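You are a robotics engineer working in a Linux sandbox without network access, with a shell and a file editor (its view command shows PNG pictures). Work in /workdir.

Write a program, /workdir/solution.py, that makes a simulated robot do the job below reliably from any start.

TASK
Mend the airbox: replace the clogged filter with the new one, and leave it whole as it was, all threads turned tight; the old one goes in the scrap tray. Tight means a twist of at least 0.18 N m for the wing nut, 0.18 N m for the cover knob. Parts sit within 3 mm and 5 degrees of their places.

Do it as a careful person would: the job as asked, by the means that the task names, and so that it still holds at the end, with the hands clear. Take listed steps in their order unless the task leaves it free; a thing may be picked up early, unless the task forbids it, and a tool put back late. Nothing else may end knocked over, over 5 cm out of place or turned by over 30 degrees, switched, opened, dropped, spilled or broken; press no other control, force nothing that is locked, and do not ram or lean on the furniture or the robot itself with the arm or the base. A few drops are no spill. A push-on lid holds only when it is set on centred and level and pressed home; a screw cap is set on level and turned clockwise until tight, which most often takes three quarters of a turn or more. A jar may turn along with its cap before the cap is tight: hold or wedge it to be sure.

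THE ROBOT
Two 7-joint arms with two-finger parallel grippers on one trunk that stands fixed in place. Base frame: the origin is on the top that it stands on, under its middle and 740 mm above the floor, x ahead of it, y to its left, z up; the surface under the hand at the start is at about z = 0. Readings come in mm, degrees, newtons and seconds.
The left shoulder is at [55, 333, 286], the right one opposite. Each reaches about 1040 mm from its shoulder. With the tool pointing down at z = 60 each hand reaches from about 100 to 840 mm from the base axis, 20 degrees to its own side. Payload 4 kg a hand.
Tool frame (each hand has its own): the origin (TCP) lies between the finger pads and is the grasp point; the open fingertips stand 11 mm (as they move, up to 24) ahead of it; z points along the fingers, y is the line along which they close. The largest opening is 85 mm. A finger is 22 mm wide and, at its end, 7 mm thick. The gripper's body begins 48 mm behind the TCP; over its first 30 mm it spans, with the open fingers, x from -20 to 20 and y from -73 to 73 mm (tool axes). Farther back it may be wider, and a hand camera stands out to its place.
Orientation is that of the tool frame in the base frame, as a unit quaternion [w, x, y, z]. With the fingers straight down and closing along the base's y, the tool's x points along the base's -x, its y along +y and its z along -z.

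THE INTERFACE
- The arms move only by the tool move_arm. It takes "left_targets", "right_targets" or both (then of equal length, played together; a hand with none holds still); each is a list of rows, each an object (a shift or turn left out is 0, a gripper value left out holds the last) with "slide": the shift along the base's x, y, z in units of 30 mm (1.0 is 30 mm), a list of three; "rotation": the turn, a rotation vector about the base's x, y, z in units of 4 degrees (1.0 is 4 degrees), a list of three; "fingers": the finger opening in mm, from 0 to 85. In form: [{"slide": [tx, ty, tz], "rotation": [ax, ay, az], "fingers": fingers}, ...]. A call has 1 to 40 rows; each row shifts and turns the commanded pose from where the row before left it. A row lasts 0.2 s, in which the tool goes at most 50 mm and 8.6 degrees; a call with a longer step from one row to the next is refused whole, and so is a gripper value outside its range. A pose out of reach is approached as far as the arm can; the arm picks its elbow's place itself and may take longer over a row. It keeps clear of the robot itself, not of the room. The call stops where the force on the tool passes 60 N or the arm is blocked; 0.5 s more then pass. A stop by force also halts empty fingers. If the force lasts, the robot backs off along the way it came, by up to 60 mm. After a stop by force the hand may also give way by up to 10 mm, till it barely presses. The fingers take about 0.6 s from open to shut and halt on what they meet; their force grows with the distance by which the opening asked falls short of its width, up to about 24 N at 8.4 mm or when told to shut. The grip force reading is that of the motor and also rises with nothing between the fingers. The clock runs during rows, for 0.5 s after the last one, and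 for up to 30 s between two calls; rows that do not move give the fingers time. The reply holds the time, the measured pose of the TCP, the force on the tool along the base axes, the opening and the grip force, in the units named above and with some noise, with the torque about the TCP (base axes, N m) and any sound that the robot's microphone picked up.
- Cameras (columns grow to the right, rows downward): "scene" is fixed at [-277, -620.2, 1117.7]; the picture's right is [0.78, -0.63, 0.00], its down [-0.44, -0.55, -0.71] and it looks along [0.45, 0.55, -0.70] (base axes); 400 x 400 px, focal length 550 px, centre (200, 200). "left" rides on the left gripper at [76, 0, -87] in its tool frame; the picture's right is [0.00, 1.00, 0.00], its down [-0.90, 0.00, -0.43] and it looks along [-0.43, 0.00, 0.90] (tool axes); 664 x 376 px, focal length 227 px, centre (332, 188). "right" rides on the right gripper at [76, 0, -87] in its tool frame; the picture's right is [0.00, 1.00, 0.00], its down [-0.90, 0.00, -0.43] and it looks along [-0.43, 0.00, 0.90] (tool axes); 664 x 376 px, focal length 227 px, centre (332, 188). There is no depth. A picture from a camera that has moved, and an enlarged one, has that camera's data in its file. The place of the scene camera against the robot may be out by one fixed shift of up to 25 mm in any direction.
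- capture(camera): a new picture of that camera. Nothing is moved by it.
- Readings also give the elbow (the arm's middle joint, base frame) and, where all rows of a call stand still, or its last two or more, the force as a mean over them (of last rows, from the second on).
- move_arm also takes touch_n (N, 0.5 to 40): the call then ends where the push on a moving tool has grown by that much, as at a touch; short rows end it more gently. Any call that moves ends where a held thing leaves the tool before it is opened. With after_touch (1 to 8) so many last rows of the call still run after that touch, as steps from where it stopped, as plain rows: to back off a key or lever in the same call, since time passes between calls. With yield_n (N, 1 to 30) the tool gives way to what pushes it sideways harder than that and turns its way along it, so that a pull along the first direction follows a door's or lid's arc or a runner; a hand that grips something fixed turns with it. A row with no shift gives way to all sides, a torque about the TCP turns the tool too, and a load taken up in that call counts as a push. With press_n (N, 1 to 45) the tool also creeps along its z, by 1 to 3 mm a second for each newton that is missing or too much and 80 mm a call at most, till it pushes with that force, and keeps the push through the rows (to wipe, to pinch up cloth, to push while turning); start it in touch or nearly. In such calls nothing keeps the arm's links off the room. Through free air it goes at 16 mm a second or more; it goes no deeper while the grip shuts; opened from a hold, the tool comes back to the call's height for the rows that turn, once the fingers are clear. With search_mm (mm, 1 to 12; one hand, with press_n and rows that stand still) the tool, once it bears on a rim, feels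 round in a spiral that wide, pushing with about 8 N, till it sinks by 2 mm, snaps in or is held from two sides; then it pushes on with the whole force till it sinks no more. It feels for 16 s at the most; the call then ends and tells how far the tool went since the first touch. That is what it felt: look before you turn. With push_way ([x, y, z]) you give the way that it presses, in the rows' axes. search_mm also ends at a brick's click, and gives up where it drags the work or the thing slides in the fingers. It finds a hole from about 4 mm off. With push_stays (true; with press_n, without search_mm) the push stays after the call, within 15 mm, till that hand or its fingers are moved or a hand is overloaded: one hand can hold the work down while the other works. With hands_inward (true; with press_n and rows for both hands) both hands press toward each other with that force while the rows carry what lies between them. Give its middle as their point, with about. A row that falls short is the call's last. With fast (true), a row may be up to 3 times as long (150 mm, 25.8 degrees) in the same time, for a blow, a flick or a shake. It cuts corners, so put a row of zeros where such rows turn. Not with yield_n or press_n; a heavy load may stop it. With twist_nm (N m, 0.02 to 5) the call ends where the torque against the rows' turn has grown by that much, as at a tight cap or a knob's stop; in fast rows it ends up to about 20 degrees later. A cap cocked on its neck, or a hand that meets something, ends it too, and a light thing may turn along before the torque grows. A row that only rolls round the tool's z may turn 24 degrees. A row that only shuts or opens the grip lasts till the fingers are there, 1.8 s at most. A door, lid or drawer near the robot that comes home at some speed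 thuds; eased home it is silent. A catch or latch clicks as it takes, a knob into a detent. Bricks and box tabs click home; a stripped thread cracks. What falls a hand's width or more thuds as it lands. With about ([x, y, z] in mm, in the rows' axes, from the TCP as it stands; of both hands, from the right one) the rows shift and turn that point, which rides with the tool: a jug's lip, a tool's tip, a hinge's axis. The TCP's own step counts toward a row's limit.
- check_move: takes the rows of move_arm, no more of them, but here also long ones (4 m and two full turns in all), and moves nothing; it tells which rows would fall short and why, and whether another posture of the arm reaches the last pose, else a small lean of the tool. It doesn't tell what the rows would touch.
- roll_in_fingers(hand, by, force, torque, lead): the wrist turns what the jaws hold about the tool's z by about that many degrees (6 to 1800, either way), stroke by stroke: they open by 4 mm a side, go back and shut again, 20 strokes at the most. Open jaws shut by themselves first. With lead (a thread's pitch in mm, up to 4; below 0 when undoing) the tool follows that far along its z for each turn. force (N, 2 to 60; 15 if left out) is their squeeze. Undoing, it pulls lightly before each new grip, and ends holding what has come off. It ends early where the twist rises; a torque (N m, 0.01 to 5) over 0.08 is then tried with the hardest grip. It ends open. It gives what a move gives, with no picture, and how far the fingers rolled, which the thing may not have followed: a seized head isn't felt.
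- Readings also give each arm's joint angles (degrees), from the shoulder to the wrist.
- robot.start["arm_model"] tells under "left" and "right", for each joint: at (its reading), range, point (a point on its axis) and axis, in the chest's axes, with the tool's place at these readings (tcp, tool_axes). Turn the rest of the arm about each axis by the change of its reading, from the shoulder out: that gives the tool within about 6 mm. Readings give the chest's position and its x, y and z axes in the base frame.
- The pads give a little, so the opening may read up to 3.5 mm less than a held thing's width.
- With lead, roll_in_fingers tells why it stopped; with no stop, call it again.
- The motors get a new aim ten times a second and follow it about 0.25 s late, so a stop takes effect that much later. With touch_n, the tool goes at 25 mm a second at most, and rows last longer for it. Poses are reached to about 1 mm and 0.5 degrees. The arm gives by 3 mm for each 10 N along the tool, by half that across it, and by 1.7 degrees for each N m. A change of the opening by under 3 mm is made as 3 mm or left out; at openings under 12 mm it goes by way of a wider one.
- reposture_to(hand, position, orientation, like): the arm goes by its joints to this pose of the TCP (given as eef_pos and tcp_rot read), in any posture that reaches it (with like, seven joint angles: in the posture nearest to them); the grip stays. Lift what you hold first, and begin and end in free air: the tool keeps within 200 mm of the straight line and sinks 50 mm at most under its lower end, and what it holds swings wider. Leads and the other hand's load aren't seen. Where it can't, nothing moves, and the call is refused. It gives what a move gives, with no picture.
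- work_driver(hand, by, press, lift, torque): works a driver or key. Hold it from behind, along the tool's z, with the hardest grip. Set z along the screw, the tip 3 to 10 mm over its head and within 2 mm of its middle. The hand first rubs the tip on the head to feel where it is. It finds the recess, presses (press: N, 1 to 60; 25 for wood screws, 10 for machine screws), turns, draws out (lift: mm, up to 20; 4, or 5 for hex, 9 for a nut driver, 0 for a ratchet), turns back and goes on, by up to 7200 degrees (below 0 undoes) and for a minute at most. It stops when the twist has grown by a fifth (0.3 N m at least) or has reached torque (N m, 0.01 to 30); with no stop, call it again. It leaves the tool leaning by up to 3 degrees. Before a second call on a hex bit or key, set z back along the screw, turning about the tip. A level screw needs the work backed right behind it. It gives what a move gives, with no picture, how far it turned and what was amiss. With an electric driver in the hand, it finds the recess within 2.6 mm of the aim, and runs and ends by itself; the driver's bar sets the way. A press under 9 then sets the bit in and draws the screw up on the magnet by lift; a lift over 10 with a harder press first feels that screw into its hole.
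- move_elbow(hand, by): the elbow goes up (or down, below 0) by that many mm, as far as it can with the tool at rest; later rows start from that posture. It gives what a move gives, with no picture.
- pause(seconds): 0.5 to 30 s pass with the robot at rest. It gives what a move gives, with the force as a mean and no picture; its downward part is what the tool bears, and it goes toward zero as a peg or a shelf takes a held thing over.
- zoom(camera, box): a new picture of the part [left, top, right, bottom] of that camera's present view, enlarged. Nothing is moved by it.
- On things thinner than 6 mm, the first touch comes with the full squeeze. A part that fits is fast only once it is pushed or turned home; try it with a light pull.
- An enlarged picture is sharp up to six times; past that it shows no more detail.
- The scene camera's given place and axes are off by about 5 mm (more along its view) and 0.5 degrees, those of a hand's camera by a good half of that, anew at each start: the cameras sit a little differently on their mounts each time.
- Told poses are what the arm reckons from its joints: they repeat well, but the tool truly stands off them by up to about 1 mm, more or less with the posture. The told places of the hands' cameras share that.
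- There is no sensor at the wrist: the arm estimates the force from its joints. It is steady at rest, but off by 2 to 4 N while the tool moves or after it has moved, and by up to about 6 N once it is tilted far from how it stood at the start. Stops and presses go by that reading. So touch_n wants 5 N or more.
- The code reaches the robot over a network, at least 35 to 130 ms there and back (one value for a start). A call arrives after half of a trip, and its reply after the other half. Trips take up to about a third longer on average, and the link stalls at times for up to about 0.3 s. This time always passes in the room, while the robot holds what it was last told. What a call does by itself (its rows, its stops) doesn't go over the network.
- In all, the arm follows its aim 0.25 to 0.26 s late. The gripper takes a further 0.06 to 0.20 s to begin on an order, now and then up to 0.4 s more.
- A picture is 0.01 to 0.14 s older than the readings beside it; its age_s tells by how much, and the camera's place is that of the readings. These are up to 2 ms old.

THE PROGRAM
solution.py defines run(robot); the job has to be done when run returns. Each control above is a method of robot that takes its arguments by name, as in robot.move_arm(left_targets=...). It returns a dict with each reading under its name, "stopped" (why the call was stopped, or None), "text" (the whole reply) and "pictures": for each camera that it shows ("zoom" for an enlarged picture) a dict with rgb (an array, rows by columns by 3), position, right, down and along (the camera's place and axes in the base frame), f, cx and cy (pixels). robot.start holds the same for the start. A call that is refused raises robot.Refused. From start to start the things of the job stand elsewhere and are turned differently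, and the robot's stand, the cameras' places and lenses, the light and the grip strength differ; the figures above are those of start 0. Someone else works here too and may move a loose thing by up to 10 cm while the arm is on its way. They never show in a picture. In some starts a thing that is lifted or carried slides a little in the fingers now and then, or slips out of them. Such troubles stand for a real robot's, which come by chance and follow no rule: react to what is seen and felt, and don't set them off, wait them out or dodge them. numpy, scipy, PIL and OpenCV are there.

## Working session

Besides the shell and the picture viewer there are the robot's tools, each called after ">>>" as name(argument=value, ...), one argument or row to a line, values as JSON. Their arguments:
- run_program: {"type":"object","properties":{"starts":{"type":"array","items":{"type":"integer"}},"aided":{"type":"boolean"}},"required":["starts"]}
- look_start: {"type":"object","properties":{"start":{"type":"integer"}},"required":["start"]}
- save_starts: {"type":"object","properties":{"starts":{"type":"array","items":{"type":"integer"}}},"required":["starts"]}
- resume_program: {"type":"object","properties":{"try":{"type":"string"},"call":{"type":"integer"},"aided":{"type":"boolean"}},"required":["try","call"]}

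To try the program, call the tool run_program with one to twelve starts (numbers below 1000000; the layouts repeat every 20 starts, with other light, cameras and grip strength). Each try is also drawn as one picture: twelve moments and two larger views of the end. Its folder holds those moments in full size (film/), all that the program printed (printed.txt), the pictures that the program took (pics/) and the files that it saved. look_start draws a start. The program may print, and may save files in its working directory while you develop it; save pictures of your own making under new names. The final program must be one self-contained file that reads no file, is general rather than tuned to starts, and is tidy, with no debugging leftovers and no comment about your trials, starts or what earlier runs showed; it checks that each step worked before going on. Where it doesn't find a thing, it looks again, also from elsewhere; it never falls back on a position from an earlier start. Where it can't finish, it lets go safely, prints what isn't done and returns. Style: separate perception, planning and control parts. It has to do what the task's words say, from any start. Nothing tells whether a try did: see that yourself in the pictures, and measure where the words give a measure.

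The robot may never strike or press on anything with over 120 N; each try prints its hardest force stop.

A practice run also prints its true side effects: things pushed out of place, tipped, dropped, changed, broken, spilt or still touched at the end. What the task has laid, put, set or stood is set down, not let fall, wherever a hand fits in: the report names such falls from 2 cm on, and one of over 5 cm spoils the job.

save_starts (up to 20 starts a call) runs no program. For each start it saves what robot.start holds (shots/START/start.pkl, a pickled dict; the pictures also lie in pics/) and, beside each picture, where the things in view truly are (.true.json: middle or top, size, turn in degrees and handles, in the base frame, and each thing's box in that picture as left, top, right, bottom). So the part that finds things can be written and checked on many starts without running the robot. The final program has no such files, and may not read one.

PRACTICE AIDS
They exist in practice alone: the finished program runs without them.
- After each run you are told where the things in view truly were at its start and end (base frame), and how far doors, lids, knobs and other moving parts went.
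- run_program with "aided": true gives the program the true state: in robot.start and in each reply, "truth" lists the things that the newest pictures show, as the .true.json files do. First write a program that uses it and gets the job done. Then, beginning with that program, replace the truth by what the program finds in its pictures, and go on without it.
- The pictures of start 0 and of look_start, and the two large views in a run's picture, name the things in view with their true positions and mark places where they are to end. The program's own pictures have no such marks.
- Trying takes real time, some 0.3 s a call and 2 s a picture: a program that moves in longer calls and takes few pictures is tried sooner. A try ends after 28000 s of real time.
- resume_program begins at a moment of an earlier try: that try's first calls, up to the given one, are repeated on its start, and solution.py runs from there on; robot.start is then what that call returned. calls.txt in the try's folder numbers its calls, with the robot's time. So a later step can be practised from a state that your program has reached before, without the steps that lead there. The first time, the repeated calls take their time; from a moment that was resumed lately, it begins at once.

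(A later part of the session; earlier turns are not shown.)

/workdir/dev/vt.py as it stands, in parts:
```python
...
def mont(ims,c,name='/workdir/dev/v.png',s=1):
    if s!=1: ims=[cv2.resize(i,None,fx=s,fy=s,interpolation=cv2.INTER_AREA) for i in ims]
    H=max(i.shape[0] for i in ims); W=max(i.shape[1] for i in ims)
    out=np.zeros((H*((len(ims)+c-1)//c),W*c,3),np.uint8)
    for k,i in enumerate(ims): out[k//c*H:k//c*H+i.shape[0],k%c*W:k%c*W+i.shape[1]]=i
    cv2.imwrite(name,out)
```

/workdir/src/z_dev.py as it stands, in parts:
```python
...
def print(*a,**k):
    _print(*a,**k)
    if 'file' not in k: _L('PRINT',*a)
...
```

```bash
cd /workdir; cat src/i_job.py
```

```text
# ======================================================================================
# The job
# ======================================================================================

HIGH = 420.0            # over everything on the table
LOOK_RISE = 42.0        # how far over its grip the hand looks at a part
LEANS = (0, -15, 15, -25, 25, -35, 35)
STATIONS = (("left", (360, 380), 180, 10), ("right", (280, 0), 0, 15), ("right", (380, 40), 180, 10),
            ("right", (360, -260), 180, 10))
REST = {"left": tool_pose((280, 560, HIGH), 180), "right": tool_pose((360, -330, HIGH), 180)}
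ENOUGH_TWIST, AIMED_TWIST = 0.28, 0.5       # N m; the task asks for 0.18
TRIES = 6


class Job:
    def __init__(self, robot):
        readings = dict(robot.start)
        self.hands = {side: Hand(robot, side, readings) for side in ("right", "left")}
        self.worker = self.hands["right"]
        self.parts = make_parts()
        self.knob, self.cover, self.nut, self.retainer, self.old, self.new, self.tray = self.parts
        self.table, self.stud = None, None
        self.steps = [("look over the table", self.survey, None), ("measure the airbox", self.measure, None)]
        self.steps += [(f"take off the {part.name}", self.take_off, part)
                       for part in (self.knob, self.cover, self.nut, self.retainer)]
        self.steps += [("put the clogged filter in the scrap tray", self.scrap, self.old)]
        self.steps += [(f"put on the {part.name}", self.put_on, part)
                       for part in (self.new, self.retainer, self.nut, self.cover, self.knob)]

    def run(self):
        while self.steps and self.persist(*self.steps[0]):
            self.steps.pop(0)
        self.let_go()
        print("Not done: " + "; ".join(step[0] for step in self.steps) if self.steps else "The airbox is mended.")

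    def persist(self, title, action, part):
        for _ in range(TRIES):
            try:
                action(*[part] if part else [])
                return True
            except (Mishap, self.worker.robot.Refused) as mishap:
                print(f"{title}: {mishap}")
                self.let_go(rest=False)
        return False

    def let_go(self, rest=True):
        """Set down whatever is held, and get the hands clear."""
        for hand in self.hands.values():
            for action in (self.unload, self.withdraw) + (self.rest,) * rest:
                try:
                    action(hand)
                except (Mishap, hand.robot.Refused) as mishap:
                    print(f"clearing the {hand.side} hand: {mishap}")

    def unload(self, hand):
        if hand.load and self.on_stud(hand.pose @ hand.hold):
            if hand.load.pitch and self.is_caught():
                return hand.release()
            self.lift_off_stud()
        if hand.load:
            self.park(hand)

    def withdraw(self, hand):
        if hand.load:
            hand.feel_down(0)
            hand.release()
        hand.fingers(min(85, max(hand.width + 8, 46)))
        hand.rise(max(0, 200 - hand.aim.p[2]), step=15)

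    # ---------------------------------------------------------------- getting about

    def terrain(self, without=None):
        return Terrain(self.table, self.stud, [p for p in self.parts if p.pose and p is not without])

    def fly(self, hand, goal):
        """Go to a pose high over the table."""
        hand.rise(max(0, HIGH - 50 - hand.aim.p[2]), step=45, fingers=85)
        hand.swing(goal)

    def rest(self, hand):
        if np.linalg.norm(hand.aim.p - REST[hand.side].p) > 10:
            self.fly(hand, REST[hand.side])

    def travel(self, hand, goal, opening=None):
        """Up, across and down to the goal, no higher than the things on the way call for."""
        for other in self.hands.values():
            if other is not hand:
                self.rest(other)
        if hand.is_contorted and not hand.load:
            self.fly(hand, tool_pose((330, hand.reach.shoulder[1] / 4, HIGH - 50), tool_yaw(goal)))
        points = gripper_points(max(hand.width, opening or 0))
        if hand.load:
            points = np.vstack([points, hand.hold(hand.load.shape.points)])
        clear = self.terrain(hand.load).clear_height([hand.aim] + hand.path_to(goal, 10), points)
        z = max(min(clear, HIGH), min(hand.aim.p[2], goal.p[2]))
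        step = 22 if hand.load else 45
        if z > hand.aim.p[2]:
            hand.rise(z - hand.aim.p[2], step)
        hand.move(Pose(level(goal.p, max(z, goal.p[2])), goal.R), step, fingers=opening)
        if not hand.load and z > goal.p[2] + 1:
            hand.move(goal)

    def work_yaw(self):
        """The yaw from which the hand can turn half a turn clockwise on the stud."""
        return self.worker.reach.easy_yaw(tool_pose(self.stud, 0)) + 90

    # ---------------------------------------------------------------- finding things

    def survey(self):
        views = []
        for part in self.parts:
            part.pose = None
        wanted = ((self.cover, self.cover.seat), (self.new, 0), (self.tray, 0))
        for side, place, yaw, lean in STATIONS:
            hand = self.hands[side]
            self.fly(hand, tool_pose(level(place, HIGH), yaw, lean))
            views.append(hand.look())
            for part, z in wanted:
                part.pose = part.pose or self.spot(hand, views[-1], part, z)
            if hand is not self.worker:
                self.rest(hand)
        missing = [part.name for part, _ in wanted if part.pose is None]
        if missing:
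            raise Mishap("found no " + " and no ".join(missing))
        self.stud = level(self.cover.middle, STUD_TOP)
        self.table = table = TableMap(views)
        for place, radius, top in ((self.stud, 85, DISH_TOP), (self.new.middle, 50, 0),
                                   (self.tray.middle, 105, self.tray.shape.height)):
            cells = table.around(place, radius)
            table.heights[cells] = np.minimum(table.heights[cells], top)
        for post in [hand.reach.shoulder for hand in self.hands.values()] + [np.zeros(3)]:
            table.heights[table.around(post, 58)] = HIGH
        self.knob.pose = upright(level(self.stud, self.knob.seat))

    def spot(self, hand, view, part, z):
        """Look more closely at what might be the part, standing at height z, in a wide picture."""
        shape = part.shape
        places = likely_places(view, part, z + shape.middle[2])[:8]
        if part.pose:
            places.sort(key=lambda place: apart(place, part.pose.p))
        for place in places:
            poses = [upright(level(place, z), spin) for spin in spins(part, 6)]
            pose = recognise(hand.look(place, 1.5 * shape.bound + 15), part, poses, 0.5 * shape.bound + 12)
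            if pose:
                return Pose(level(pose.p, z), pose.R)
        return None

    def measure(self):
        """Look at the airbox from all sides, to learn the stud's place and the camera's."""
        hand, views = self.worker, []
        hand.mount = Pose()
        for turned, z in ((60, 290), (20, 195), (-70, 195), (-160, 195), (-220, 290), (-240, 195)):
            self.travel(hand, tool_pose(level(self.stud, z), self.work_yaw() + turned), 85)
            views.append(hand.look(level(self.stud, 115), 60))
        found = calibrate(views, self.cover, self.knob)
        if found is None:
            self.survey()
            raise Mishap("the cover and its knob were not seen clearly")
        hand.mount, self.cover.pose, self.knob.pose = found
        self.stud = level(self.knob.pose.p, STUD_TOP)
        for part in (self.nut, self.retainer, self.old):
            part.pose = upright(level(self.stud, part.seat))

    def on_stud(self, pose):
        return apart(pose.p, self.stud) < 5 and pose.p[2] > 25

    def screens(self, part):
        """The bodies that may hide some of the part."""
        return [(STUD_SHAPE, Pose(self.stud))] + [
            (other.shape, other.pose) for other in self.parts
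            if other.pose and other is not part and other.middle[2] > part.middle[2]
            and apart(other.middle, part.middle) < 90]

    def see_on_stud(self, part):
        """From where the hand is: whether the part sits on the stud, and how."""
        heights = np.linspace(part.seat, part.thread, 3) if part.pitch else [part.seat]
        poses = [upright(level(self.stud, z), spin) for z in heights for spin in spins(part, 6)]
        view = self.worker.look(level(self.stud, part.seat + part.shape.height * 0.7), part.shape.radius + 18)
        pose = recognise(view, part, poses, 4, self.screens(part))
        if pose and part.pitch and self.on_stud(pose):
            pose = on_axis(view, part, pose, self.stud, self.screens(part))
        elif pose and abs(pose.p[2] - part.seat) < 2:
            pose = on_level(view, part, pose, part.seat, self.screens(part))
        part.pose = pose or part.pose
        return pose is not None

    def see_on_table(self, hand, part):
        z = part.pose.p[2] if part.pose.p[2] < 10 else 0.0
        poses = [upright(level(part.pose.p, z), spin) for spin in spins(part, 6)]
        view = hand.look(poses[0](part.shape.middle), part.shape.bound + 22)
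        pose = recognise(view, part, poses, 18, self.screens(part))
        if pose and hand is not self.worker:
            pose = Pose(level(pose.p, z), pose.R)
        elif pose:
            for floor in (0.0, TRAY_FLOOR):
                if abs(pose.p[2] - floor) < 2:
                    pose = on_level(view, part, pose, floor, self.screens(part))
                    break
        part.pose = pose or part.pose
        return pose is not None

    def see_in_hand(self, hand):
        """Measure how the part sits in the fingers; tells where that puts it."""
        part, tool = hand.load, hand.pose
        expected = tool @ hand.hold
        part.pose = expected
        turns = np.arange(-30, 31, 6) if part.shape.period else [0]
        view = hand.look(expected(part.shape.middle * 1.4), part.shape.radius + 20)
        others = [(STUD_SHAPE, Pose(self.stud))]
        pinch = Pose(expected(UP * part.pinch))
        for pivots in ((0,), (-8, 8, -16, 16), (-24, 24, -32, 32)):
            swung = [pinch.moved(0, tool.R[:, 1] * a) @ pinch.inverse() @ expected for a in pivots]
            poses = [pose.moved(-UP * drop, pose.axis * a) for pose in swung for drop in (0, 5, 10, 15) for a in turns]
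            pose = recognise(view, part, poses, 4, others, tilt=3)
            if pose:
                break
        if pose is None:
            raise Mishap("it is not to be seen in the fingers")
        if np.linalg.norm(np.cross(pose.axis, expected.axis)) < 0.025 and abs(pose.p[2] - expected.p[2]) < 1.2:
            straight = expected.moved(pose.p - expected.p, UP * wrap(pose.spin - expected.spin))
            pose = on_level(view, part, straight, expected.p[2], others)
        part.pose, hand.hold = pose, tool.inverse() @ pose
        return pose

    def locate(self, part):
        """Go and look at the part where it was last; if it is not there, search for it."""
        for searched in (False, True):
            if searched:
                self.search(part)
            if apart(part.pose.p, self.stud) < 15 and part.pose.p[2] > 25:
                above = max(STUD_TOP + 32, part.seat + part.shape.height + 32)
                yaw = tool_yaw(self.worker.aim) if apart(self.worker.aim.p, self.stud) < 20 else self.work_yaw()
                self.travel(self.worker, tool_pose(level(self.stud, above), yaw), part.opening)
                if self.see_on_stud(part):
                    return
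            else:
                part.pose = upright(level(part.pose.p, min(part.pose.p[2], TRAY_FLOOR)), part.pose.spin)
                hand, tool = self.choose_grip(part)
                self.travel(hand, tool.moved(UP * LOOK_RISE), part.opening)
                if self.see_on_table(hand, part):
                    return
        raise Mishap("it was not found")

    def search(self, part):
        """Look for a part that is not where it was: first round about, then over the whole table."""
        last = part.pose.p
        near = [(hand, tool) for hand in self.hands.values() for turned in (90, -90)
                for tool in [tool_pose(level(last, 260), hand.reach.easy_yaw(tool_pose(last, 0)) + turned)]
                if hand.reach.strain(tool) < 3 and self.terrain(part).crowding(tool, 85) < 4][:2]
        far = [(self.hands[side], tool_pose(level(place, HIGH), yaw, lean))
               for side, place, yaw, lean in sorted(STATIONS, key=lambda station: apart(station[1], last))]
        for hand, tool in near + far:
            self.travel(hand, tool, 85)
            pose = self.spot(hand, hand.look(), part, 0)
            if pose:
                part.pose = pose
                return
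        raise Mishap("it is nowhere to be seen")

    # ---------------------------------------------------------------- picking and placing

    def choose_grip(self, part):
        """The hand and tool pose for a part on the table: the worker's, straight down, if it can."""
        terrain, yaw = self.terrain(part), self.work_yaw()
        cost, tool = terrain.best_grip(self.worker.reach, part, part.pose, 0, yaw)
        if cost < 50:
            return self.worker, tool
        options = [(*terrain.best_grip(hand.reach, part, part.pose, lean), hand)
                   for hand in self.hands.values() for lean in LEANS]
        cost, tool, hand = min(options, key=lambda option: option[0])
        if tool is None:
            raise Mishap("it is out of reach")
        return hand, tool

    def grasp(self, hand, part, tool):
        """Come down on the part from above and shut the fingers on it."""
        if apart(hand.aim.p, tool.p) > 25 or np.linalg.norm(turn_vector(hand.aim.R @ tool.R.T)) > 20:
            self.travel(hand, tool.moved(UP * LOOK_RISE), part.opening)
        hand.move(Pose(level(tool.p, max(hand.aim.p[2], tool.p[2] + 5)), tool.R), fingers=part.opening)
        if hand.feel_down(tool.p[2]):
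            raise Mishap("the fingers met something on their way down")
        hand.close(part)

    def lower_onto(self, hand, z):
        """Stand the held part on a surface at this height and let go of it."""
        points = hand.load.shape.points
        hand.rise(min(0, z + 30 - (hand.aim @ hand.hold)(points)[:, 2].min()), step=22)
        for _ in range(3):
            pose = self.see_in_hand(hand)
            if pose.tilt > 2.5:
                hand.move(upright(pose.p + UP * 5, pose.spin) @ hand.hold.inverse(), step=10)
            if not hand.feel_down(hand.aim.p[2] - (hand.aim @ hand.hold)(points)[:, 2].min() + z - 12):
                raise Mishap("it met no surface to stand on")
            if abs((hand.pose @ hand.hold)(points)[:, 2].min() - z) < (2.5 if hand is self.worker else 9):
                hand.release()
                return hand.rise(LOOK_RISE, step=15)
            hand.rise(8)
        raise Mishap("something lies where it was to stand")

    def park(self, hand):
        """Stand the held part on a free spot where the worker can take it from above."""
        part = hand.load
        terrain, grip = self.terrain(part), hand.hold.inverse()
        options = []
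        for rank, spot in enumerate(terrain.free_spots(part, hand.aim.p)):
            straight = grip_on(part, upright(spot), self.work_yaw())
            if self.worker.reach.strain(straight) > 3:
                continue
            for turned in (0, 30, -30, 60, -60, 90, -90, 135, -135, 180):
                tool = upright(spot, (hand.aim @ hand.hold).spin + turned) @ grip
                cost = hand.reach.strain(tool) + rank / 20 + abs(turned) / 60
                if cost < np.inf:
                    options.append((cost + terrain.crowding(tool, part.opening), tool))
            if len(options) > 250:
                break
        if not options:
            raise Mishap("there is no free spot for it")
        self.travel(hand, min(options, key=lambda option: option[0])[1].moved(UP * 30))
        self.lower_onto(hand, 0)

    def take_from_stud(self, part, tool=None):
        hand = self.worker
        if part.pitch:
            self.unscrew(part)
        else:
            self.grasp(hand, part, tool or grip_on(part, part.pose, self.work_yaw()))
        self.lift_off_stud()

    def lift_off_stud(self):
        hand = self.worker
        hand.rise(np.clip(STUD_TOP - (hand.aim @ hand.hold).p[2], 0, 14), step=3)
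        hand.rise(STUD_TOP + 10 - (hand.aim @ hand.hold).p[2], step=12)

    def take_from_table(self, part):
        """Get the part, just seen on the table, into the worker's fingers from straight above."""
        for _ in range(3):
            hand, tool = self.choose_grip(part)
            self.grasp(hand, part, tool)
            hand.rise(12, step=4)
            if hand is self.worker and tool.axis[2] < -0.999:
                return
            self.park(hand)
            self.locate(part)
        raise Mishap("it could not be brought within reach")

    # ---------------------------------------------------------------- threads

    def regrip(self, part, wanted_yaw):
        """With open fingers round the part on the stud: roll to its flats and shut them."""
        hand = self.worker
        easy = self.work_yaw() - 90
        yaw = wanted_yaw + wrap(part.pose.spin - wanted_yaw, part.shape.period)
        tool = grip_on(part, upright(level(self.stud, part.pose.p[2])), yaw)
        joint = hand.reading("joint angles")[6]
        change = (yaw - easy) - (joint + wrap(tool_yaw(hand.aim) - easy - joint))
        if abs(change) > 1:
            hand.roll(change)
        if hand.aim.p[2] > tool.p[2] + 5:
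            self.grasp(hand, part, tool)
        else:
            hand.move(tool)
            hand.close(part)

    def is_caught(self):
        """Pull lightly: whether the thread holds the part."""
        hand = self.worker
        before = hand.pose.p[2]
        hand.rise(3)
        caught = hand.pose.p[2] - before < 1.5
        hand.rise(-3)
        return caught

    def check_on_stud(self, part):
        if not self.see_on_stud(part):
            raise Mishap("it is no longer on the stud")

    def unscrew(self, part):
        """Turn the part off its thread, half a turn at a time; ends holding it."""
        hand = self.worker
        for _ in range(24):
            self.regrip(part, self.work_yaw() - 180)
            hand.roll(180, part.pitch)
            if part.pose.p[2] > part.thread - 2.5 and not self.is_caught():
                return
            hand.release()
            self.check_on_stud(part)
        raise Mishap("it does not come off its thread")

    def start_thread(self, part):
        """Turn the held part, resting on its thread, till the thread has taken it."""
        hand = self.worker
        for _ in range(3):
            hand.rise(-1)
            hand.follow(hand.helix(self.stud, -180, part.pitch, 8), twist_nm=0.5)
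            hand.rise(1)
            if self.is_caught():
                hand.release()
                return self.check_on_stud(part)
            hand.follow(hand.helix(self.stud, wrap(self.work_yaw() - tool_yaw(hand.aim) - 90) + 90, 0, 8))
            hand.feel_down(hand.aim.p[2] - 4)
        raise Mishap("its thread does not take")

    def wind_tight(self, part):
        """Turn on for half a turn at most, till the twist is there; gives the twist that it then held."""
        hand = self.worker
        start, shut, twists = tool_yaw(hand.aim), hand.width, [0.0]
        while wrap(start - tool_yaw(hand.aim) - 90) < 85:
            if twists[-1] < AIMED_TWIST / 2:
                left = 90 - wrap(start - tool_yaw(hand.aim) - 90)
                hand.follow(hand.helix(hand.aim.p, -left, part.pitch, 3), twist_nm=0.3)
            else:
                hand.follow(hand.helix(hand.aim.p, -4, part.pitch, 4), linger=2)
            twists.append(hand.twist)
            if np.mean(twists[-2:]) > AIMED_TWIST or hand.width > shut + 0.7:
                break
        hand.release()
        return twists[-1] - hand.twist

    def tighten(self, part):
        """Run the part down its thread, and turn it till it has twice held enough twist."""
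        hand, held = self.worker, []
        for _ in range(30):
            self.regrip(part, self.work_yaw())
            if part.pose.p[2] - part.seat > part.pitch:
                hand.roll(-180, part.pitch, twist_nm=0.5)
                hand.release()
            else:
                held.append(self.wind_tight(part))
            self.check_on_stud(part)
            if len(held) > 1 and min(held[-2:]) >= ENOUGH_TWIST and part.pose.p[2] < part.seat + 1.5:
                print(f"The {part.name} holds {held[-1]:.2f} N m.")
                return
        raise Mishap("it does not get tight")

    # ---------------------------------------------------------------- the steps

    def take_off(self, part):
        self.locate(part)
        if self.on_stud(part.pose):
            self.take_from_stud(part)
        elif apart(part.middle, self.stud) < 70 + part.shape.radius:
            self.take_from_table(part)
        else:
            return
        self.park(self.worker)
        if not self.see_on_table(self.worker, part):
            raise Mishap("it does not stand where it was put")

    def in_tray(self, part):
        x, y, z = self.tray.pose.inverse()(part.middle)
        return abs(x) < 50 and abs(y) < 35 and z < 40

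    def scrap(self, part):
        hand = self.worker
        self.locate(part)
        terrain = self.terrain(part)
        options = []
        for lean in LEANS:
            cost, tool = terrain.best_grip(hand.reach, part, part.pose, lean, self.work_yaw())
            options.append((cost + self.tray_grip(part, lean)[0], lean, tool))
        cost, lean, tool = min(options, key=lambda option: option[0])
        if cost == np.inf:
            raise Mishap("the arm cannot bring it to the tray")
        if self.on_stud(part.pose):
            self.take_from_stud(part, tool)
        else:
            self.grasp(hand, part, tool)
        for _ in range(3):
            self.travel(hand, self.tray_grip(part, lean)[1].moved(UP * 60))
            believed = self.tray.pose
            poses = [upright(believed.p, spin) for spin in spins(self.tray, 5)]
            seen = recognise(hand.look(), self.tray, poses, 120, [(part.shape, hand.pose @ hand.hold)])
            if seen is None:
                raise Mishap("the tray is not where it was")
            self.tray.pose = upright(level(seen.p, 0), seen.spin)
            if apart(seen.p, believed.p) < 12:
                break
        hand.move(Pose(level(self.tray_grip(part, lean)[1].p, hand.aim.p[2]), self.tray_grip(part, lean)[1].R))
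        self.lower_onto(hand, TRAY_FLOOR)
        if not (self.see_on_table(hand, part) and self.in_tray(part)):
            raise Mishap("it is not in the tray")

    def tray_grip(self, part, lean):
        terrain = Terrain(self.table, self.stud, [p for p in self.parts if p not in (part, self.tray)])
        return terrain.best_grip(self.worker.reach, part, self.tray.pose.moved(UP * TRAY_FLOOR), lean)

    def slip_on(self, part):
        """Lower the held part over the stud to its seat or thread, feeling round if it catches."""
        hand = self.worker
        end = part.thread or part.seat
        self.see_in_hand(hand)
        spin = part.pose.spin + self.work_yaw() - tool_yaw(hand.aim) if part.pitch or part is self.new else 0
        self.travel(hand, upright(self.stud + UP * 10, spin) @ hand.hold.inverse())
        rounds = [np.zeros(3)] * 3 + [r * heading(a) for r in (0.8, 1.6) for a in (0, 180, 60, 240, 120, 300)]
        pose = self.see_in_hand(hand)
        for offset in rounds:
            tool = upright(level(self.stud, pose.p[2]) + offset, spin) @ hand.hold.inverse()
            hand.move(tool)
            hand.move(tool.moved(-UP * 1.5))
            hand.feel_down(hand.aim.p[2] - (pose.p[2] - end) - 2)
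            pose = self.see_in_hand(hand)
            if pose.p[2] < end + 1.3:
                return
            hand.rise(5)
            pose = pose.moved(UP * 5)
        raise Mishap("it does not go over the stud")

    def put_on(self, part):
        hand = self.worker
        self.locate(part)
        if not self.on_stud(part.pose):
            self.take_from_table(part)
            self.slip_on(part)
            if part.pitch:
                self.start_thread(part)
            else:
                hand.release()
                self.locate(part)
        if part.pitch:
            self.tighten(part)
        elif not self.on_stud(part.pose) or abs(part.pose.p[2] - part.seat) > 1.5:
            raise Mishap("it is not seated")
        hand.rise(max(0, STUD_TOP + 45 - hand.aim.p[2]), step=15)


def run(robot):
    Job(robot).run()
```

```bash
cd /workdir; cat src/z_dev.py; cat dev/vt.py; cat dev/t8.py; cat dev/t7.py; ls runs | tail -30; ls runs/016_start8 | head -30; ls shots | head -30
```

```text
# ---- development harness
import pickle, time, traceback, os
_log=open('log.txt','w',buffering=1); _n=[0]; _S={'truth':{}}
np.set_printoptions(precision=2,suppress=True,linewidth=250)
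def _who():
    return '>'.join(f.name for f in traceback.extract_stack()[:-2] if f.name not in ('<module>','run','_run_code','_run_module_as_main','persist','follow','_w','send','_send'))
def _L(*a): print(*a,file=_log)
_send0=Hand.send
def _send(self,rows,**o):
    s=_send0(self,rows,**o); r=self.readings; _S['calls']=_S.get('calls',0)+1
    extra=[l for l in r['text'].split('\n') if not l.startswith(('left','right','chest','time_s'))]
    _L('#%d t%.0f'%(_S['calls'],r['time_s']),self.side[0],_who(),len(rows),self.pose.p,'yaw %.0f'%tool_yaw(self.pose),'w',self.width,'F',self.reading('contact_force'),'Mz',self.twist,'J',self.reading('joint angles').round(),'E',self.reading('elbow').round(),' | '.join(extra)[:170])
    return s
Hand.send=_send
class _Rob:
    def __init__(s,r): s.r=r; s.start=r.start; s.Refused=r.Refused
    def __getattr__(s,k):
        f=getattr(s.r,k)
        def g(**kw):
            rep=f(**kw)
            if k in('zoom','capture'):
                _S['calls']=_S.get('calls',0)+1; _S['pic']=rep['pictures']['zoom' if k=='zoom' else kw['camera']]; _S['truth']={t['name']:t for t in rep.get('truth',[])}
            if k=='reposture_to':
                _S['calls']=_S.get('calls',0)+1; h=kw['hand']; _L('#%d t%.0f'%(_S['calls'],rep['time_s']),h[0],_who(),rep[h+'_eef_pos'],'J',rep[h+'_joint angles'],'like',np.round(kw['like']),' | '.join(l for l in rep['text'].split('\n') if not l.startswith(('left','right','chest','time_s'))))
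            return rep
        return g
_look0=Hand.look
def _w(self,*a):
    v=_look0(self,*a); _n[0]+=1; v.id=_n[0]; v.raw=_S['pic']['rgb']; v.truth=_S['truth']
    d={k:x for k,x in _S['pic'].items() if k!='rgb'}; d.update(p=v.tool.p,R=v.tool.R,w=v.opening,grey=v.grey,mount=(self.mount.p,self.mount.R),truth=list(_S['truth'].values()),who=_who(),side=self.side)
    pickle.dump(d,open('v%03d.pkl'%v.id,'wb')); cv2.imwrite('v%03d.png'%v.id,np.ascontiguousarray(v.raw[...,::-1])); return v
Hand.look=_w
_TN={'cover':'airbox cover','retainer':'filter retainer'}
_ref0=refine
def refine(*a,**k):
    r=_ref0(*a,**k); _S.setdefault('met',[]).append(round(float(r[1]),2)); return r
def _wrapfit(f):
    def _w(view,part,*a,**k):
        _S['met']=[]; t0=time.time(); pose=f(view,part,*a,**k); t=view.truth.get(_TN.get(part.name,part.name))
        _L('   v%03d'%view.id,f.__name__,_who(),part.name,'met',_S['met'],*(['NONE'] if pose is None else [pose.p,'tilt %.1f spin %.0f col %.2f'%(pose.tilt,pose.spin,colour_share(view,part,pose))]),*(['T',t.get('centre'),t.get('foot_top_z'),t.get('yaw'),t.get('tilt')] if t else []),'%.1fs'%(time.time()-t0))
        pickle.dump(dict(part=part.name,pose=pose and (pose.p,pose.R)),open('r%03d.pkl'%view.id,'wb')); return pose
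    return _w
recognise,on_level,on_axis=map(_wrapfit,(recognise,on_level,on_axis))
_cal0=calibrate
def calibrate(*a):
    r=_cal0(*a); _L('CAL',r and (r[0].p,turn_vector(r[0].R),r[1].p,r[2].p,r[2].spin)); return r
_print=print
def print(*a,**k):
    _print(*a,**k)
    if 'file' not in k: _L('PRINT',*a)
def run(robot):
    job=Job(_Rob(robot))
    try: job.run()
    finally:
        if job.table: np.save('heights.npy',job.table.heights)
# offline helpers
import sys,pickle,glob,cv2,numpy as np
ns={}
def load_src(*names):
    src=''.join(open(f'/workdir/src/{n}.py').read() for n in names); exec(compile(src,'src','exec'),ns); return ns
def pic(path):
    d=pickle.load(open(path+'.pkl','rb'))
    if 'rgb' not in d: d['rgb']=cv2.imread(path+'.png')[...,::-1].copy()
    return d
def view(path,mount=None,w=None):
    d=pic(path); Pose=ns['Pose']
    if 'R' in d: tool=Pose(d['p'],d['R']); w=d['w']
    else:
        Rc=np.column_stack([d['right'],d['down'],d['along']]); Rt=np.column_stack([[0,1,0],[-.903,0,-.43],[-.43,0,.903]])
        R=Rc@Rt.T; tool=Pose(d['position']-R@[76,0,-87],R); w=w or 85
    v=ns['View'](d,tool,w,mount or (Pose(*d['mount']) if 'mount' in d else Pose()),d.get('grey',np.array([135,128,117.]))); v.raw=d['rgb']; v.truth={t['name']:t for t in (d.get('truth') or [])}; v.name=path
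    return v
def overlay(v,items,crop=True,s=1):
    im=np.ascontiguousarray(v.raw[...,::-1]); 
    if s!=1: im=cv2.resize(im,None,fx=s,fy=s,interpolation=cv2.INTER_CUBIC)
    for k,(sh,po) in enumerate(items):
        _,px,n=v.contour(sh,po,[it for j,it in enumerate(items) if j!=k])
        for p in px: cv2.circle(im,tuple(np.round(((p+.5)*s-.5)*8).astype(int)),7,(0,255,0),-1,cv2.LINE_AA,3)
    im=im[::-1,::-1]; h,w=im.shape[:2]
    return np.ascontiguousarray(im[:,(w-h)//2:(w+h)//2] if crop and w>h else im)
def mont(ims,c,name='/workdir/dev/v.png',s=1):
    if s!=1: ims=[cv2.resize(i,None,fx=s,fy=s,interpolation=cv2.INTER_AREA) for i in ims]
    H=max(i.shape[0] for i in ims); W=max(i.shape[1] for i in ims)
    out=np.zeros((H*((len(ims)+c-1)//c),W*c,3),np.uint8)
    for k,i in enumerate(ims): out[k//c*H:k//c*H+i.shape[0],k%c*W:k%c*W+i.shape[1]]=i
    cv2.imwrite(name,out)
from vt import *
import time
exec(open('clean.py').read(),ns); globals().update(ns)
np.set_printoptions(precision=2,suppress=True,linewidth=200)
P=make_parts(); tray=P[6]; print([len(p.shape.bulk) for p in P],len(tray.shape.edges))
ims=[]
for k in range(8):
    for l in open(f'/workdir/runs/015_start{k}/log.txt'):
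        if 'spot scrap tray' in l:
            v=view(f'/workdir/runs/015_start{k}/'+l.split()[0])
            c=v.onto(np.array(v.raw.shape[1::-1])/2,15)
            t=[x for x in v.truth.values() if x['name']=='scrap tray']
            if t and v.shows(v.project(np.array(t[0].get('top') or t[0]['centre']))): c=np.array(t[0].get('top') or t[0]['centre'])+[10,20,0]
            t0=time.time()
            r=[refine([v],tray.shape,p,[9,9,4,.01,.01,6]) for _,p in sweep(v,tray.shape,[upright(level(c,0),s) for s in range(0,180,6)],60)[:3]]
            p,m=max(r,key=lambda x:x[1]); px=np.round(v.project(p(tray.shape.bulk))).astype(int); px=px[v.shows(px)]
            print(k,p.p,round(m,2),np.percentile(v.rgb[px[:,1],px[:,0],1]/v.grey[1],[25,50,75]),round(colour_share(v,tray,p),2))
            if m>.4: ims.append(overlay(v,[(tray.shape,p)],False))
mont(ims[:6],2)
from vt import *
import time
exec(open('clean.py').read(),ns); globals().update(ns)
np.set_printoptions(precision=1,suppress=True,linewidth=200)
P=make_parts()
for k in (1,2,6,8):
    vs=[view(f'/workdir/runs/012_start{k}/sv_{s}') for s in 'lrm']
    for v in vs: c,r=v.table_pixels().T; v.grey=np.median(v.rgb[r,c],0)
    v=vs[2]
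    for part,z,n in ((P[1],36,'airbox cover'),(P[5],0,'new filter'),(P[6],0,'scrap tray')):
        pl=likely_places(v,part,z+part.shape.middle[2]); print(k,n,v.truth[n].get('centre') or v.truth[n].get('top'),np.array(pl)[:5,:2].round().tolist())
    t=time.time(); T=TableMap(vs); print(time.time()-t)
    cv2.imwrite(f'/tmp/h{k}.png',cv2.applyColorMap((T.heights[::-1,::-1]*.9).astype(np.uint8),cv2.COLORMAP_TURBO))
mont([cv2.resize(cv2.imread(f'/tmp/h{k}.png'),None,fx=2.2,fy=2.2,interpolation=0) for k in (1,2,6,8)],2)
012_start4
012_start5
012_start6
012_start7
012_start8
012_start9
013_start1
013_start2
014_start1
014_start2
015_start0
015_start1
015_start2
015_start3
015_start4
015_start5
015_start6
015_start7
016_start10
016_start11
016_start12
016_start13
016_start14
016_start15
016_start16
016_start17
016_start18
016_start19
016_start8
016_start9
calls.txt
film
film.png
heights.npy
log.txt
pics
printed.txt
r002.pkl
r003.pkl
r004.pkl
r005.pkl
r006.pkl
r007.pkl
r008.pkl
r009.pkl
r010.pkl
r011.pkl
r013.pkl
r014.pkl
r015.pkl
r016.pkl
r017.pkl
r020.pkl
r021.pkl
r022.pkl
r023.pkl
r024.pkl
r025.pkl
r026.pkl
r027.pkl
0
1
10
11
12
13
14
15
16
17
18
19
2
3
4
5
6
7
8
9
```

View /workdir/start0/pics/000_scene.png

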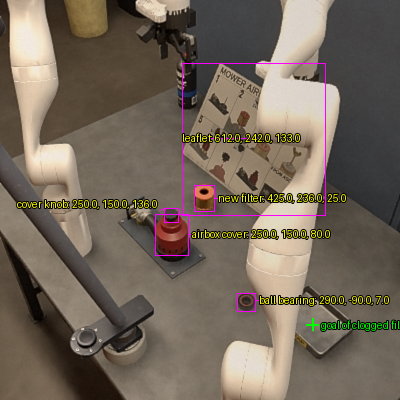

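```bash
cd /workdir/dev; cat > t10.py <<'E'
from vt import *
import json,os
for k in range(20):
    T={}
    for f in glob.glob(f'/workdir/shots/{k}/pics/*.true.json'):
        d=json.load(open(f))
        for t in (d if isinstance(d,list) else d.get('things',d)):
            T[t['name']]=t
    run=f'/workdir/runs/{"015" if k<8 else "016"}_start{k}'
    for f in sorted(glob.glob(run+'/v00*.pkl'))+sorted(glob.glob(run+'/v01*.pkl')):
        for t in pickle.load(open(f,'rb'))['truth']: T.setdefault(t['name'],t)
    print(k,' | '.join(f"{n.split()[-1]} {np.round((T[n].get('centre') or T[n].get('top'))[:2]).astype(int).tolist()}"+(f" y{T[n].get('yaw')}" if n in('scrap tray',) else '') for n in T if n not in('cover knob',)))
print(T['scrap tray'])
E
python3 t10.py; grep -h "spot scrap" /workdir/runs/016_start{8,9,10}/log.txt | head -20
```

```text
0 filter [425, 236] | cover [250, 150] | tray [370, -230] y-90.0 | leaflet [612, 242] | bearing [290, -90]
1 filter [165, 319] | cover [150, 50] | tray [270, -330] y-90.0 | leaflet [476, 17] | can [590, 550] | bottle [570, -430] | bearing [190, -190]
2 filter [306, -39] | cover [200, -50] | tray [320, -430] y-90.0 | leaflet [545, 149] | bearing [240, -290] | can [640, 450]
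3 filter [320, 273] | cover [200, 100] | tray [320, -280] y-90.0 | leaflet [557, 80] | bearing [240, -140] | bottle [620, -380]
4 filter [331, 351] | cover [200, 150] | tray [320, -230] y-90.0 | leaflet [577, 367] | bearing [240, -90] | can [640, 650] | bottle [620, -330]
5 filter [243, 462] | cover [250, 150] | tray [370, -230] y-90.0 | leaflet [516, 349] | bearing [290, -90]
6 filter [362, 444] | cover [283, 212] | tray [99, -141] y-135.0 | leaflet [592, 156] | bearing [141, 14] | bottle [240, -424]
7 filter [258, 256] | cover [200, -50] | tray [320, -430] y-90.0 | leaflet [544, 134] | bearing [240, -290] | can [640, 450]
8 filter [221, 322] | cover [200, -50] | tray [320, -430] y-90.0 | leaflet [507, 62] | bearing [240, -290] | can [640, 450]
9 filter [224, 262] | cover [200, 0] | tray [320, -380] y-90.0 | leaflet [491, 137] | bearing [240, -240]
10 filter [216, 438] | cover [150, 50] | tray [270, -330] y-90.0 | leaflet [500, 180] | can [590, 550] | bearing [190, -190] | bottle [570, -430]
11 filter [234, 430] | cover [250, 150] | tray [370, -230] y-90.0 | leaflet [511, 365] | bearing [290, -90] | can [690, 650]
12 filter [366, 311] | cover [250, 150] | tray [370, -230] y-90.0 | bearing [290, -90] | leaflet [602, 161]
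13 filter [357, 177] | cover [250, 150] | tray [370, -230] y-90.0 | leaflet [586, 350] | bearing [290, -90]
14 filter [348, 331] | cover [200, 0] | tray [320, -380] y-90.0 | leaflet [553, 184] | bearing [240, -240]
15 filter [449, 490] | cover [200, 50] | tray [320, -330] y-90.0 | bearing [240, -190] | leaflet [555, 186] | can [640, 550]
16 filter [217, 344] | cover [150, 0] | tray [270, -380] y-90.0 | leaflet [491, 55] | bearing [190, -240] | bottle [570, -480] | can [590, 500]
17 filter [491, 378] | cover [283, 212] | tray [99, -141] y-135.0 | leaflet [496, 39] | bearing [141, 14] | bottle [240, -424]
18 filter [203, 335] | cover [150, 50] | tray [270, -330] y-90.0 | leaflet [489, 15] | bearing [190, -190] | can [590, 550] | bottle [570, -430]
19 filter [328, 445] | cover [200, 100] | tray [320, -280] y-90.0 | can [640, 600] | leaflet [459, 162] | bearing [240, -140] | bottle [620, -380]
{'name': 'scrap tray', 'centre': [320.0, -280.0, 15.0], 'size': [150.0, 120.0, 30.0], 'yaw': -90.0, 'tilt': 0, 'foot_top_z': [0.0, 30.0]}
   v004 recognise survey>spot scrap tray met [0.07, 0.06, 0.22] NONE T None None -90.0 None 0.9s
   v005 recognise survey>spot scrap tray met [0.1, 0.08, 0.23] NONE T None None -90.0 None 1.0s
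   v006 recognise survey>spot scrap tray met [0.14, 0.07, 0.08] NONE T None None -90.0 None 1.0s
   v007 recognise survey>spot scrap tray met [0.26, 0.16, 0.16] NONE T None None -90.0 None 1.0s
   v008 recognise survey>spot scrap tray met [0.24, 0.09, 0.14] NONE T None None -90.0 None 0.9s
   v009 recognise survey>spot scrap tray met [0.28, 0.26, 0.16] NONE T None None -90.0 None 0.9s
   v010 recognise survey>spot scrap tray met [0.1, 0.09, 0.1] NONE T None None -90.0 None 0.9s
   v011 recognise survey>spot scrap tray met [0.09, 0.09, 0.1] NONE T None None -90.0 None 0.9s
   v014 recognise survey>spot scrap tray met [0.15, 0.12, 0.04] NONE T None None -90.0 None 0.9s
   v015 recognise survey>spot scrap tray met [0.08, 0.07, 0.05] NONE T None None -90.0 None 0.9s
   v016 recognise survey>spot scrap tray met [0.2, 0.14, 0.05] NONE T None None -90.0 None 0.9s
   v017 recognise survey>spot scrap tray met [0.38, 0.4, 0.45] [-39.28 577.88  -0.06] tilt 0.0 spin 16 col 0.73 T None None -90.0 None 1.1s
   v004 recognise survey>spot scrap tray met [0.28, 0.28, 0.15] NONE T [320.0, -380.0, 15.0] [0.0, 30.0] -90.0 0 1.1s
   v005 recognise survey>spot scrap tray met [0.08, 0.11, 0.13] NONE T [320.0, -380.0, 15.0] [0.0, 30.0] -90.0 0 1.1s
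   v006 recognise survey>spot scrap tray met [0.42, 0.38, 0.19] [ 321.75 -377.39   -0.4 ] tilt 0.0 spin 90 col 0.85 T [320.0, -380.0, 15.0] [0.0, 30.0] -90.0 0 1.0s
   v004 recognise survey>spot scrap tray met [0.11, 0.2, 0.14] NONE T [270.0, -330.0, 15.0] [0.0, 30.0] -90.0 0 1.0s
   v005 recognise survey>spot scrap tray met [0.13, 0.23, 0.1] NONE T [270.0, -330.0, 15.0] [0.0, 30.0] -90.0 0 1.0s
   v006 recognise survey>spot scrap tray met [0.15, 0.13, 0.19] NONE T [270.0, -330.0, 15.0] [0.0, 30.0] -90.0 0 1.0s
   v007 recognise survey>spot scrap tray met [0.48, 0.41, 0.3] [ 267.91 -326.88    0.39] tilt 0.0 spin 90 col 0.79 T [270.0, -330.0, 15.0] [0.0, 30.0] -90.0 0 1.1s
```

```bash
cd /workdir/dev; cat > t11.py <<'E'
from vt import *
ims=[]
for k in (8,6,13):
    run=f'/workdir/runs/{"015" if k<8 else "016"}_start{k}'
    for f in sorted(glob.glob(run+'/v0[0-4]*.pkl')):
        d=pickle.load(open(f,'rb'))
        if d['who'].endswith('survey') and d['f']<260 and d['side']=='right':
            ims.append(cv2.imread(f[:-4]+'.png')); print(k,f[-8:],d['p'],d['side'])
        if 'measure' in d['who']: break
mont(ims[:9],3,s=0.8)
E
python3 t11.py
```

```text
8 v012.pkl [279.8   0.5 419.5] right
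8 v018.pkl [380.   40.2 419.6] right
8 v019.pkl [ 359.8 -260.6  420.1] right
6 v005.pkl [ 2.793e+02 -1.000e-01  4.191e+02] right
6 v006.pkl [381.7  39.9 419.1] right
6 v007.pkl [ 360.7 -261.2  419.9] right
13 v007.pkl [2.797e+02 1.000e-01 4.196e+02] right
13 v008.pkl [379.7  40.  419.7] right
13 v009.pkl [ 359.6 -260.1  419.6] right
```

View /workdir/dev/v.png

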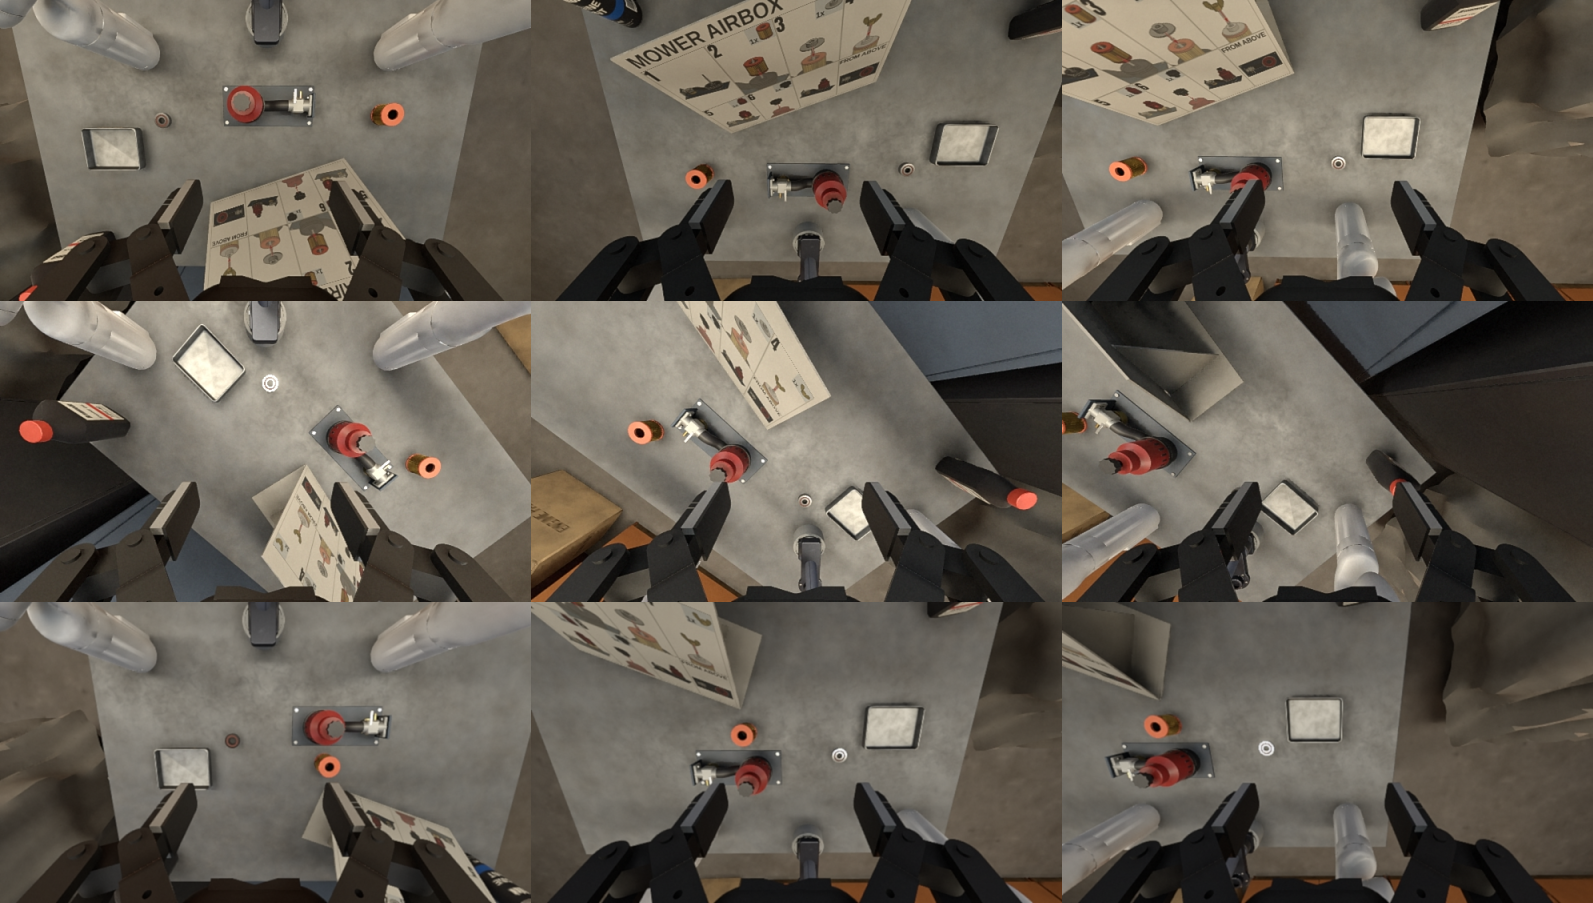

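```bash
cd /workdir/dev; cat > t12.py <<'E'
from vt import *
ims=[]
for a in sys.argv[1:]:
    h=np.load(f'/workdir/runs/{a}/heights.npy')[10:170,30:280]
    im=cv2.applyColorMap((np.minimum(h,283)[::-1,::-1]*.9).astype(np.uint8),cv2.COLORMAP_TURBO)
    im=cv2.resize(im,None,fx=2,fy=2,interpolation=0); cv2.putText(im,a,(5,15),0,.5,(255,255,255)); ims.append(im)
mont(ims,3)
E
python3 t12.py 016_start{8,9,10,11,13,14,17,18,19}
```

```text
(no output)
```

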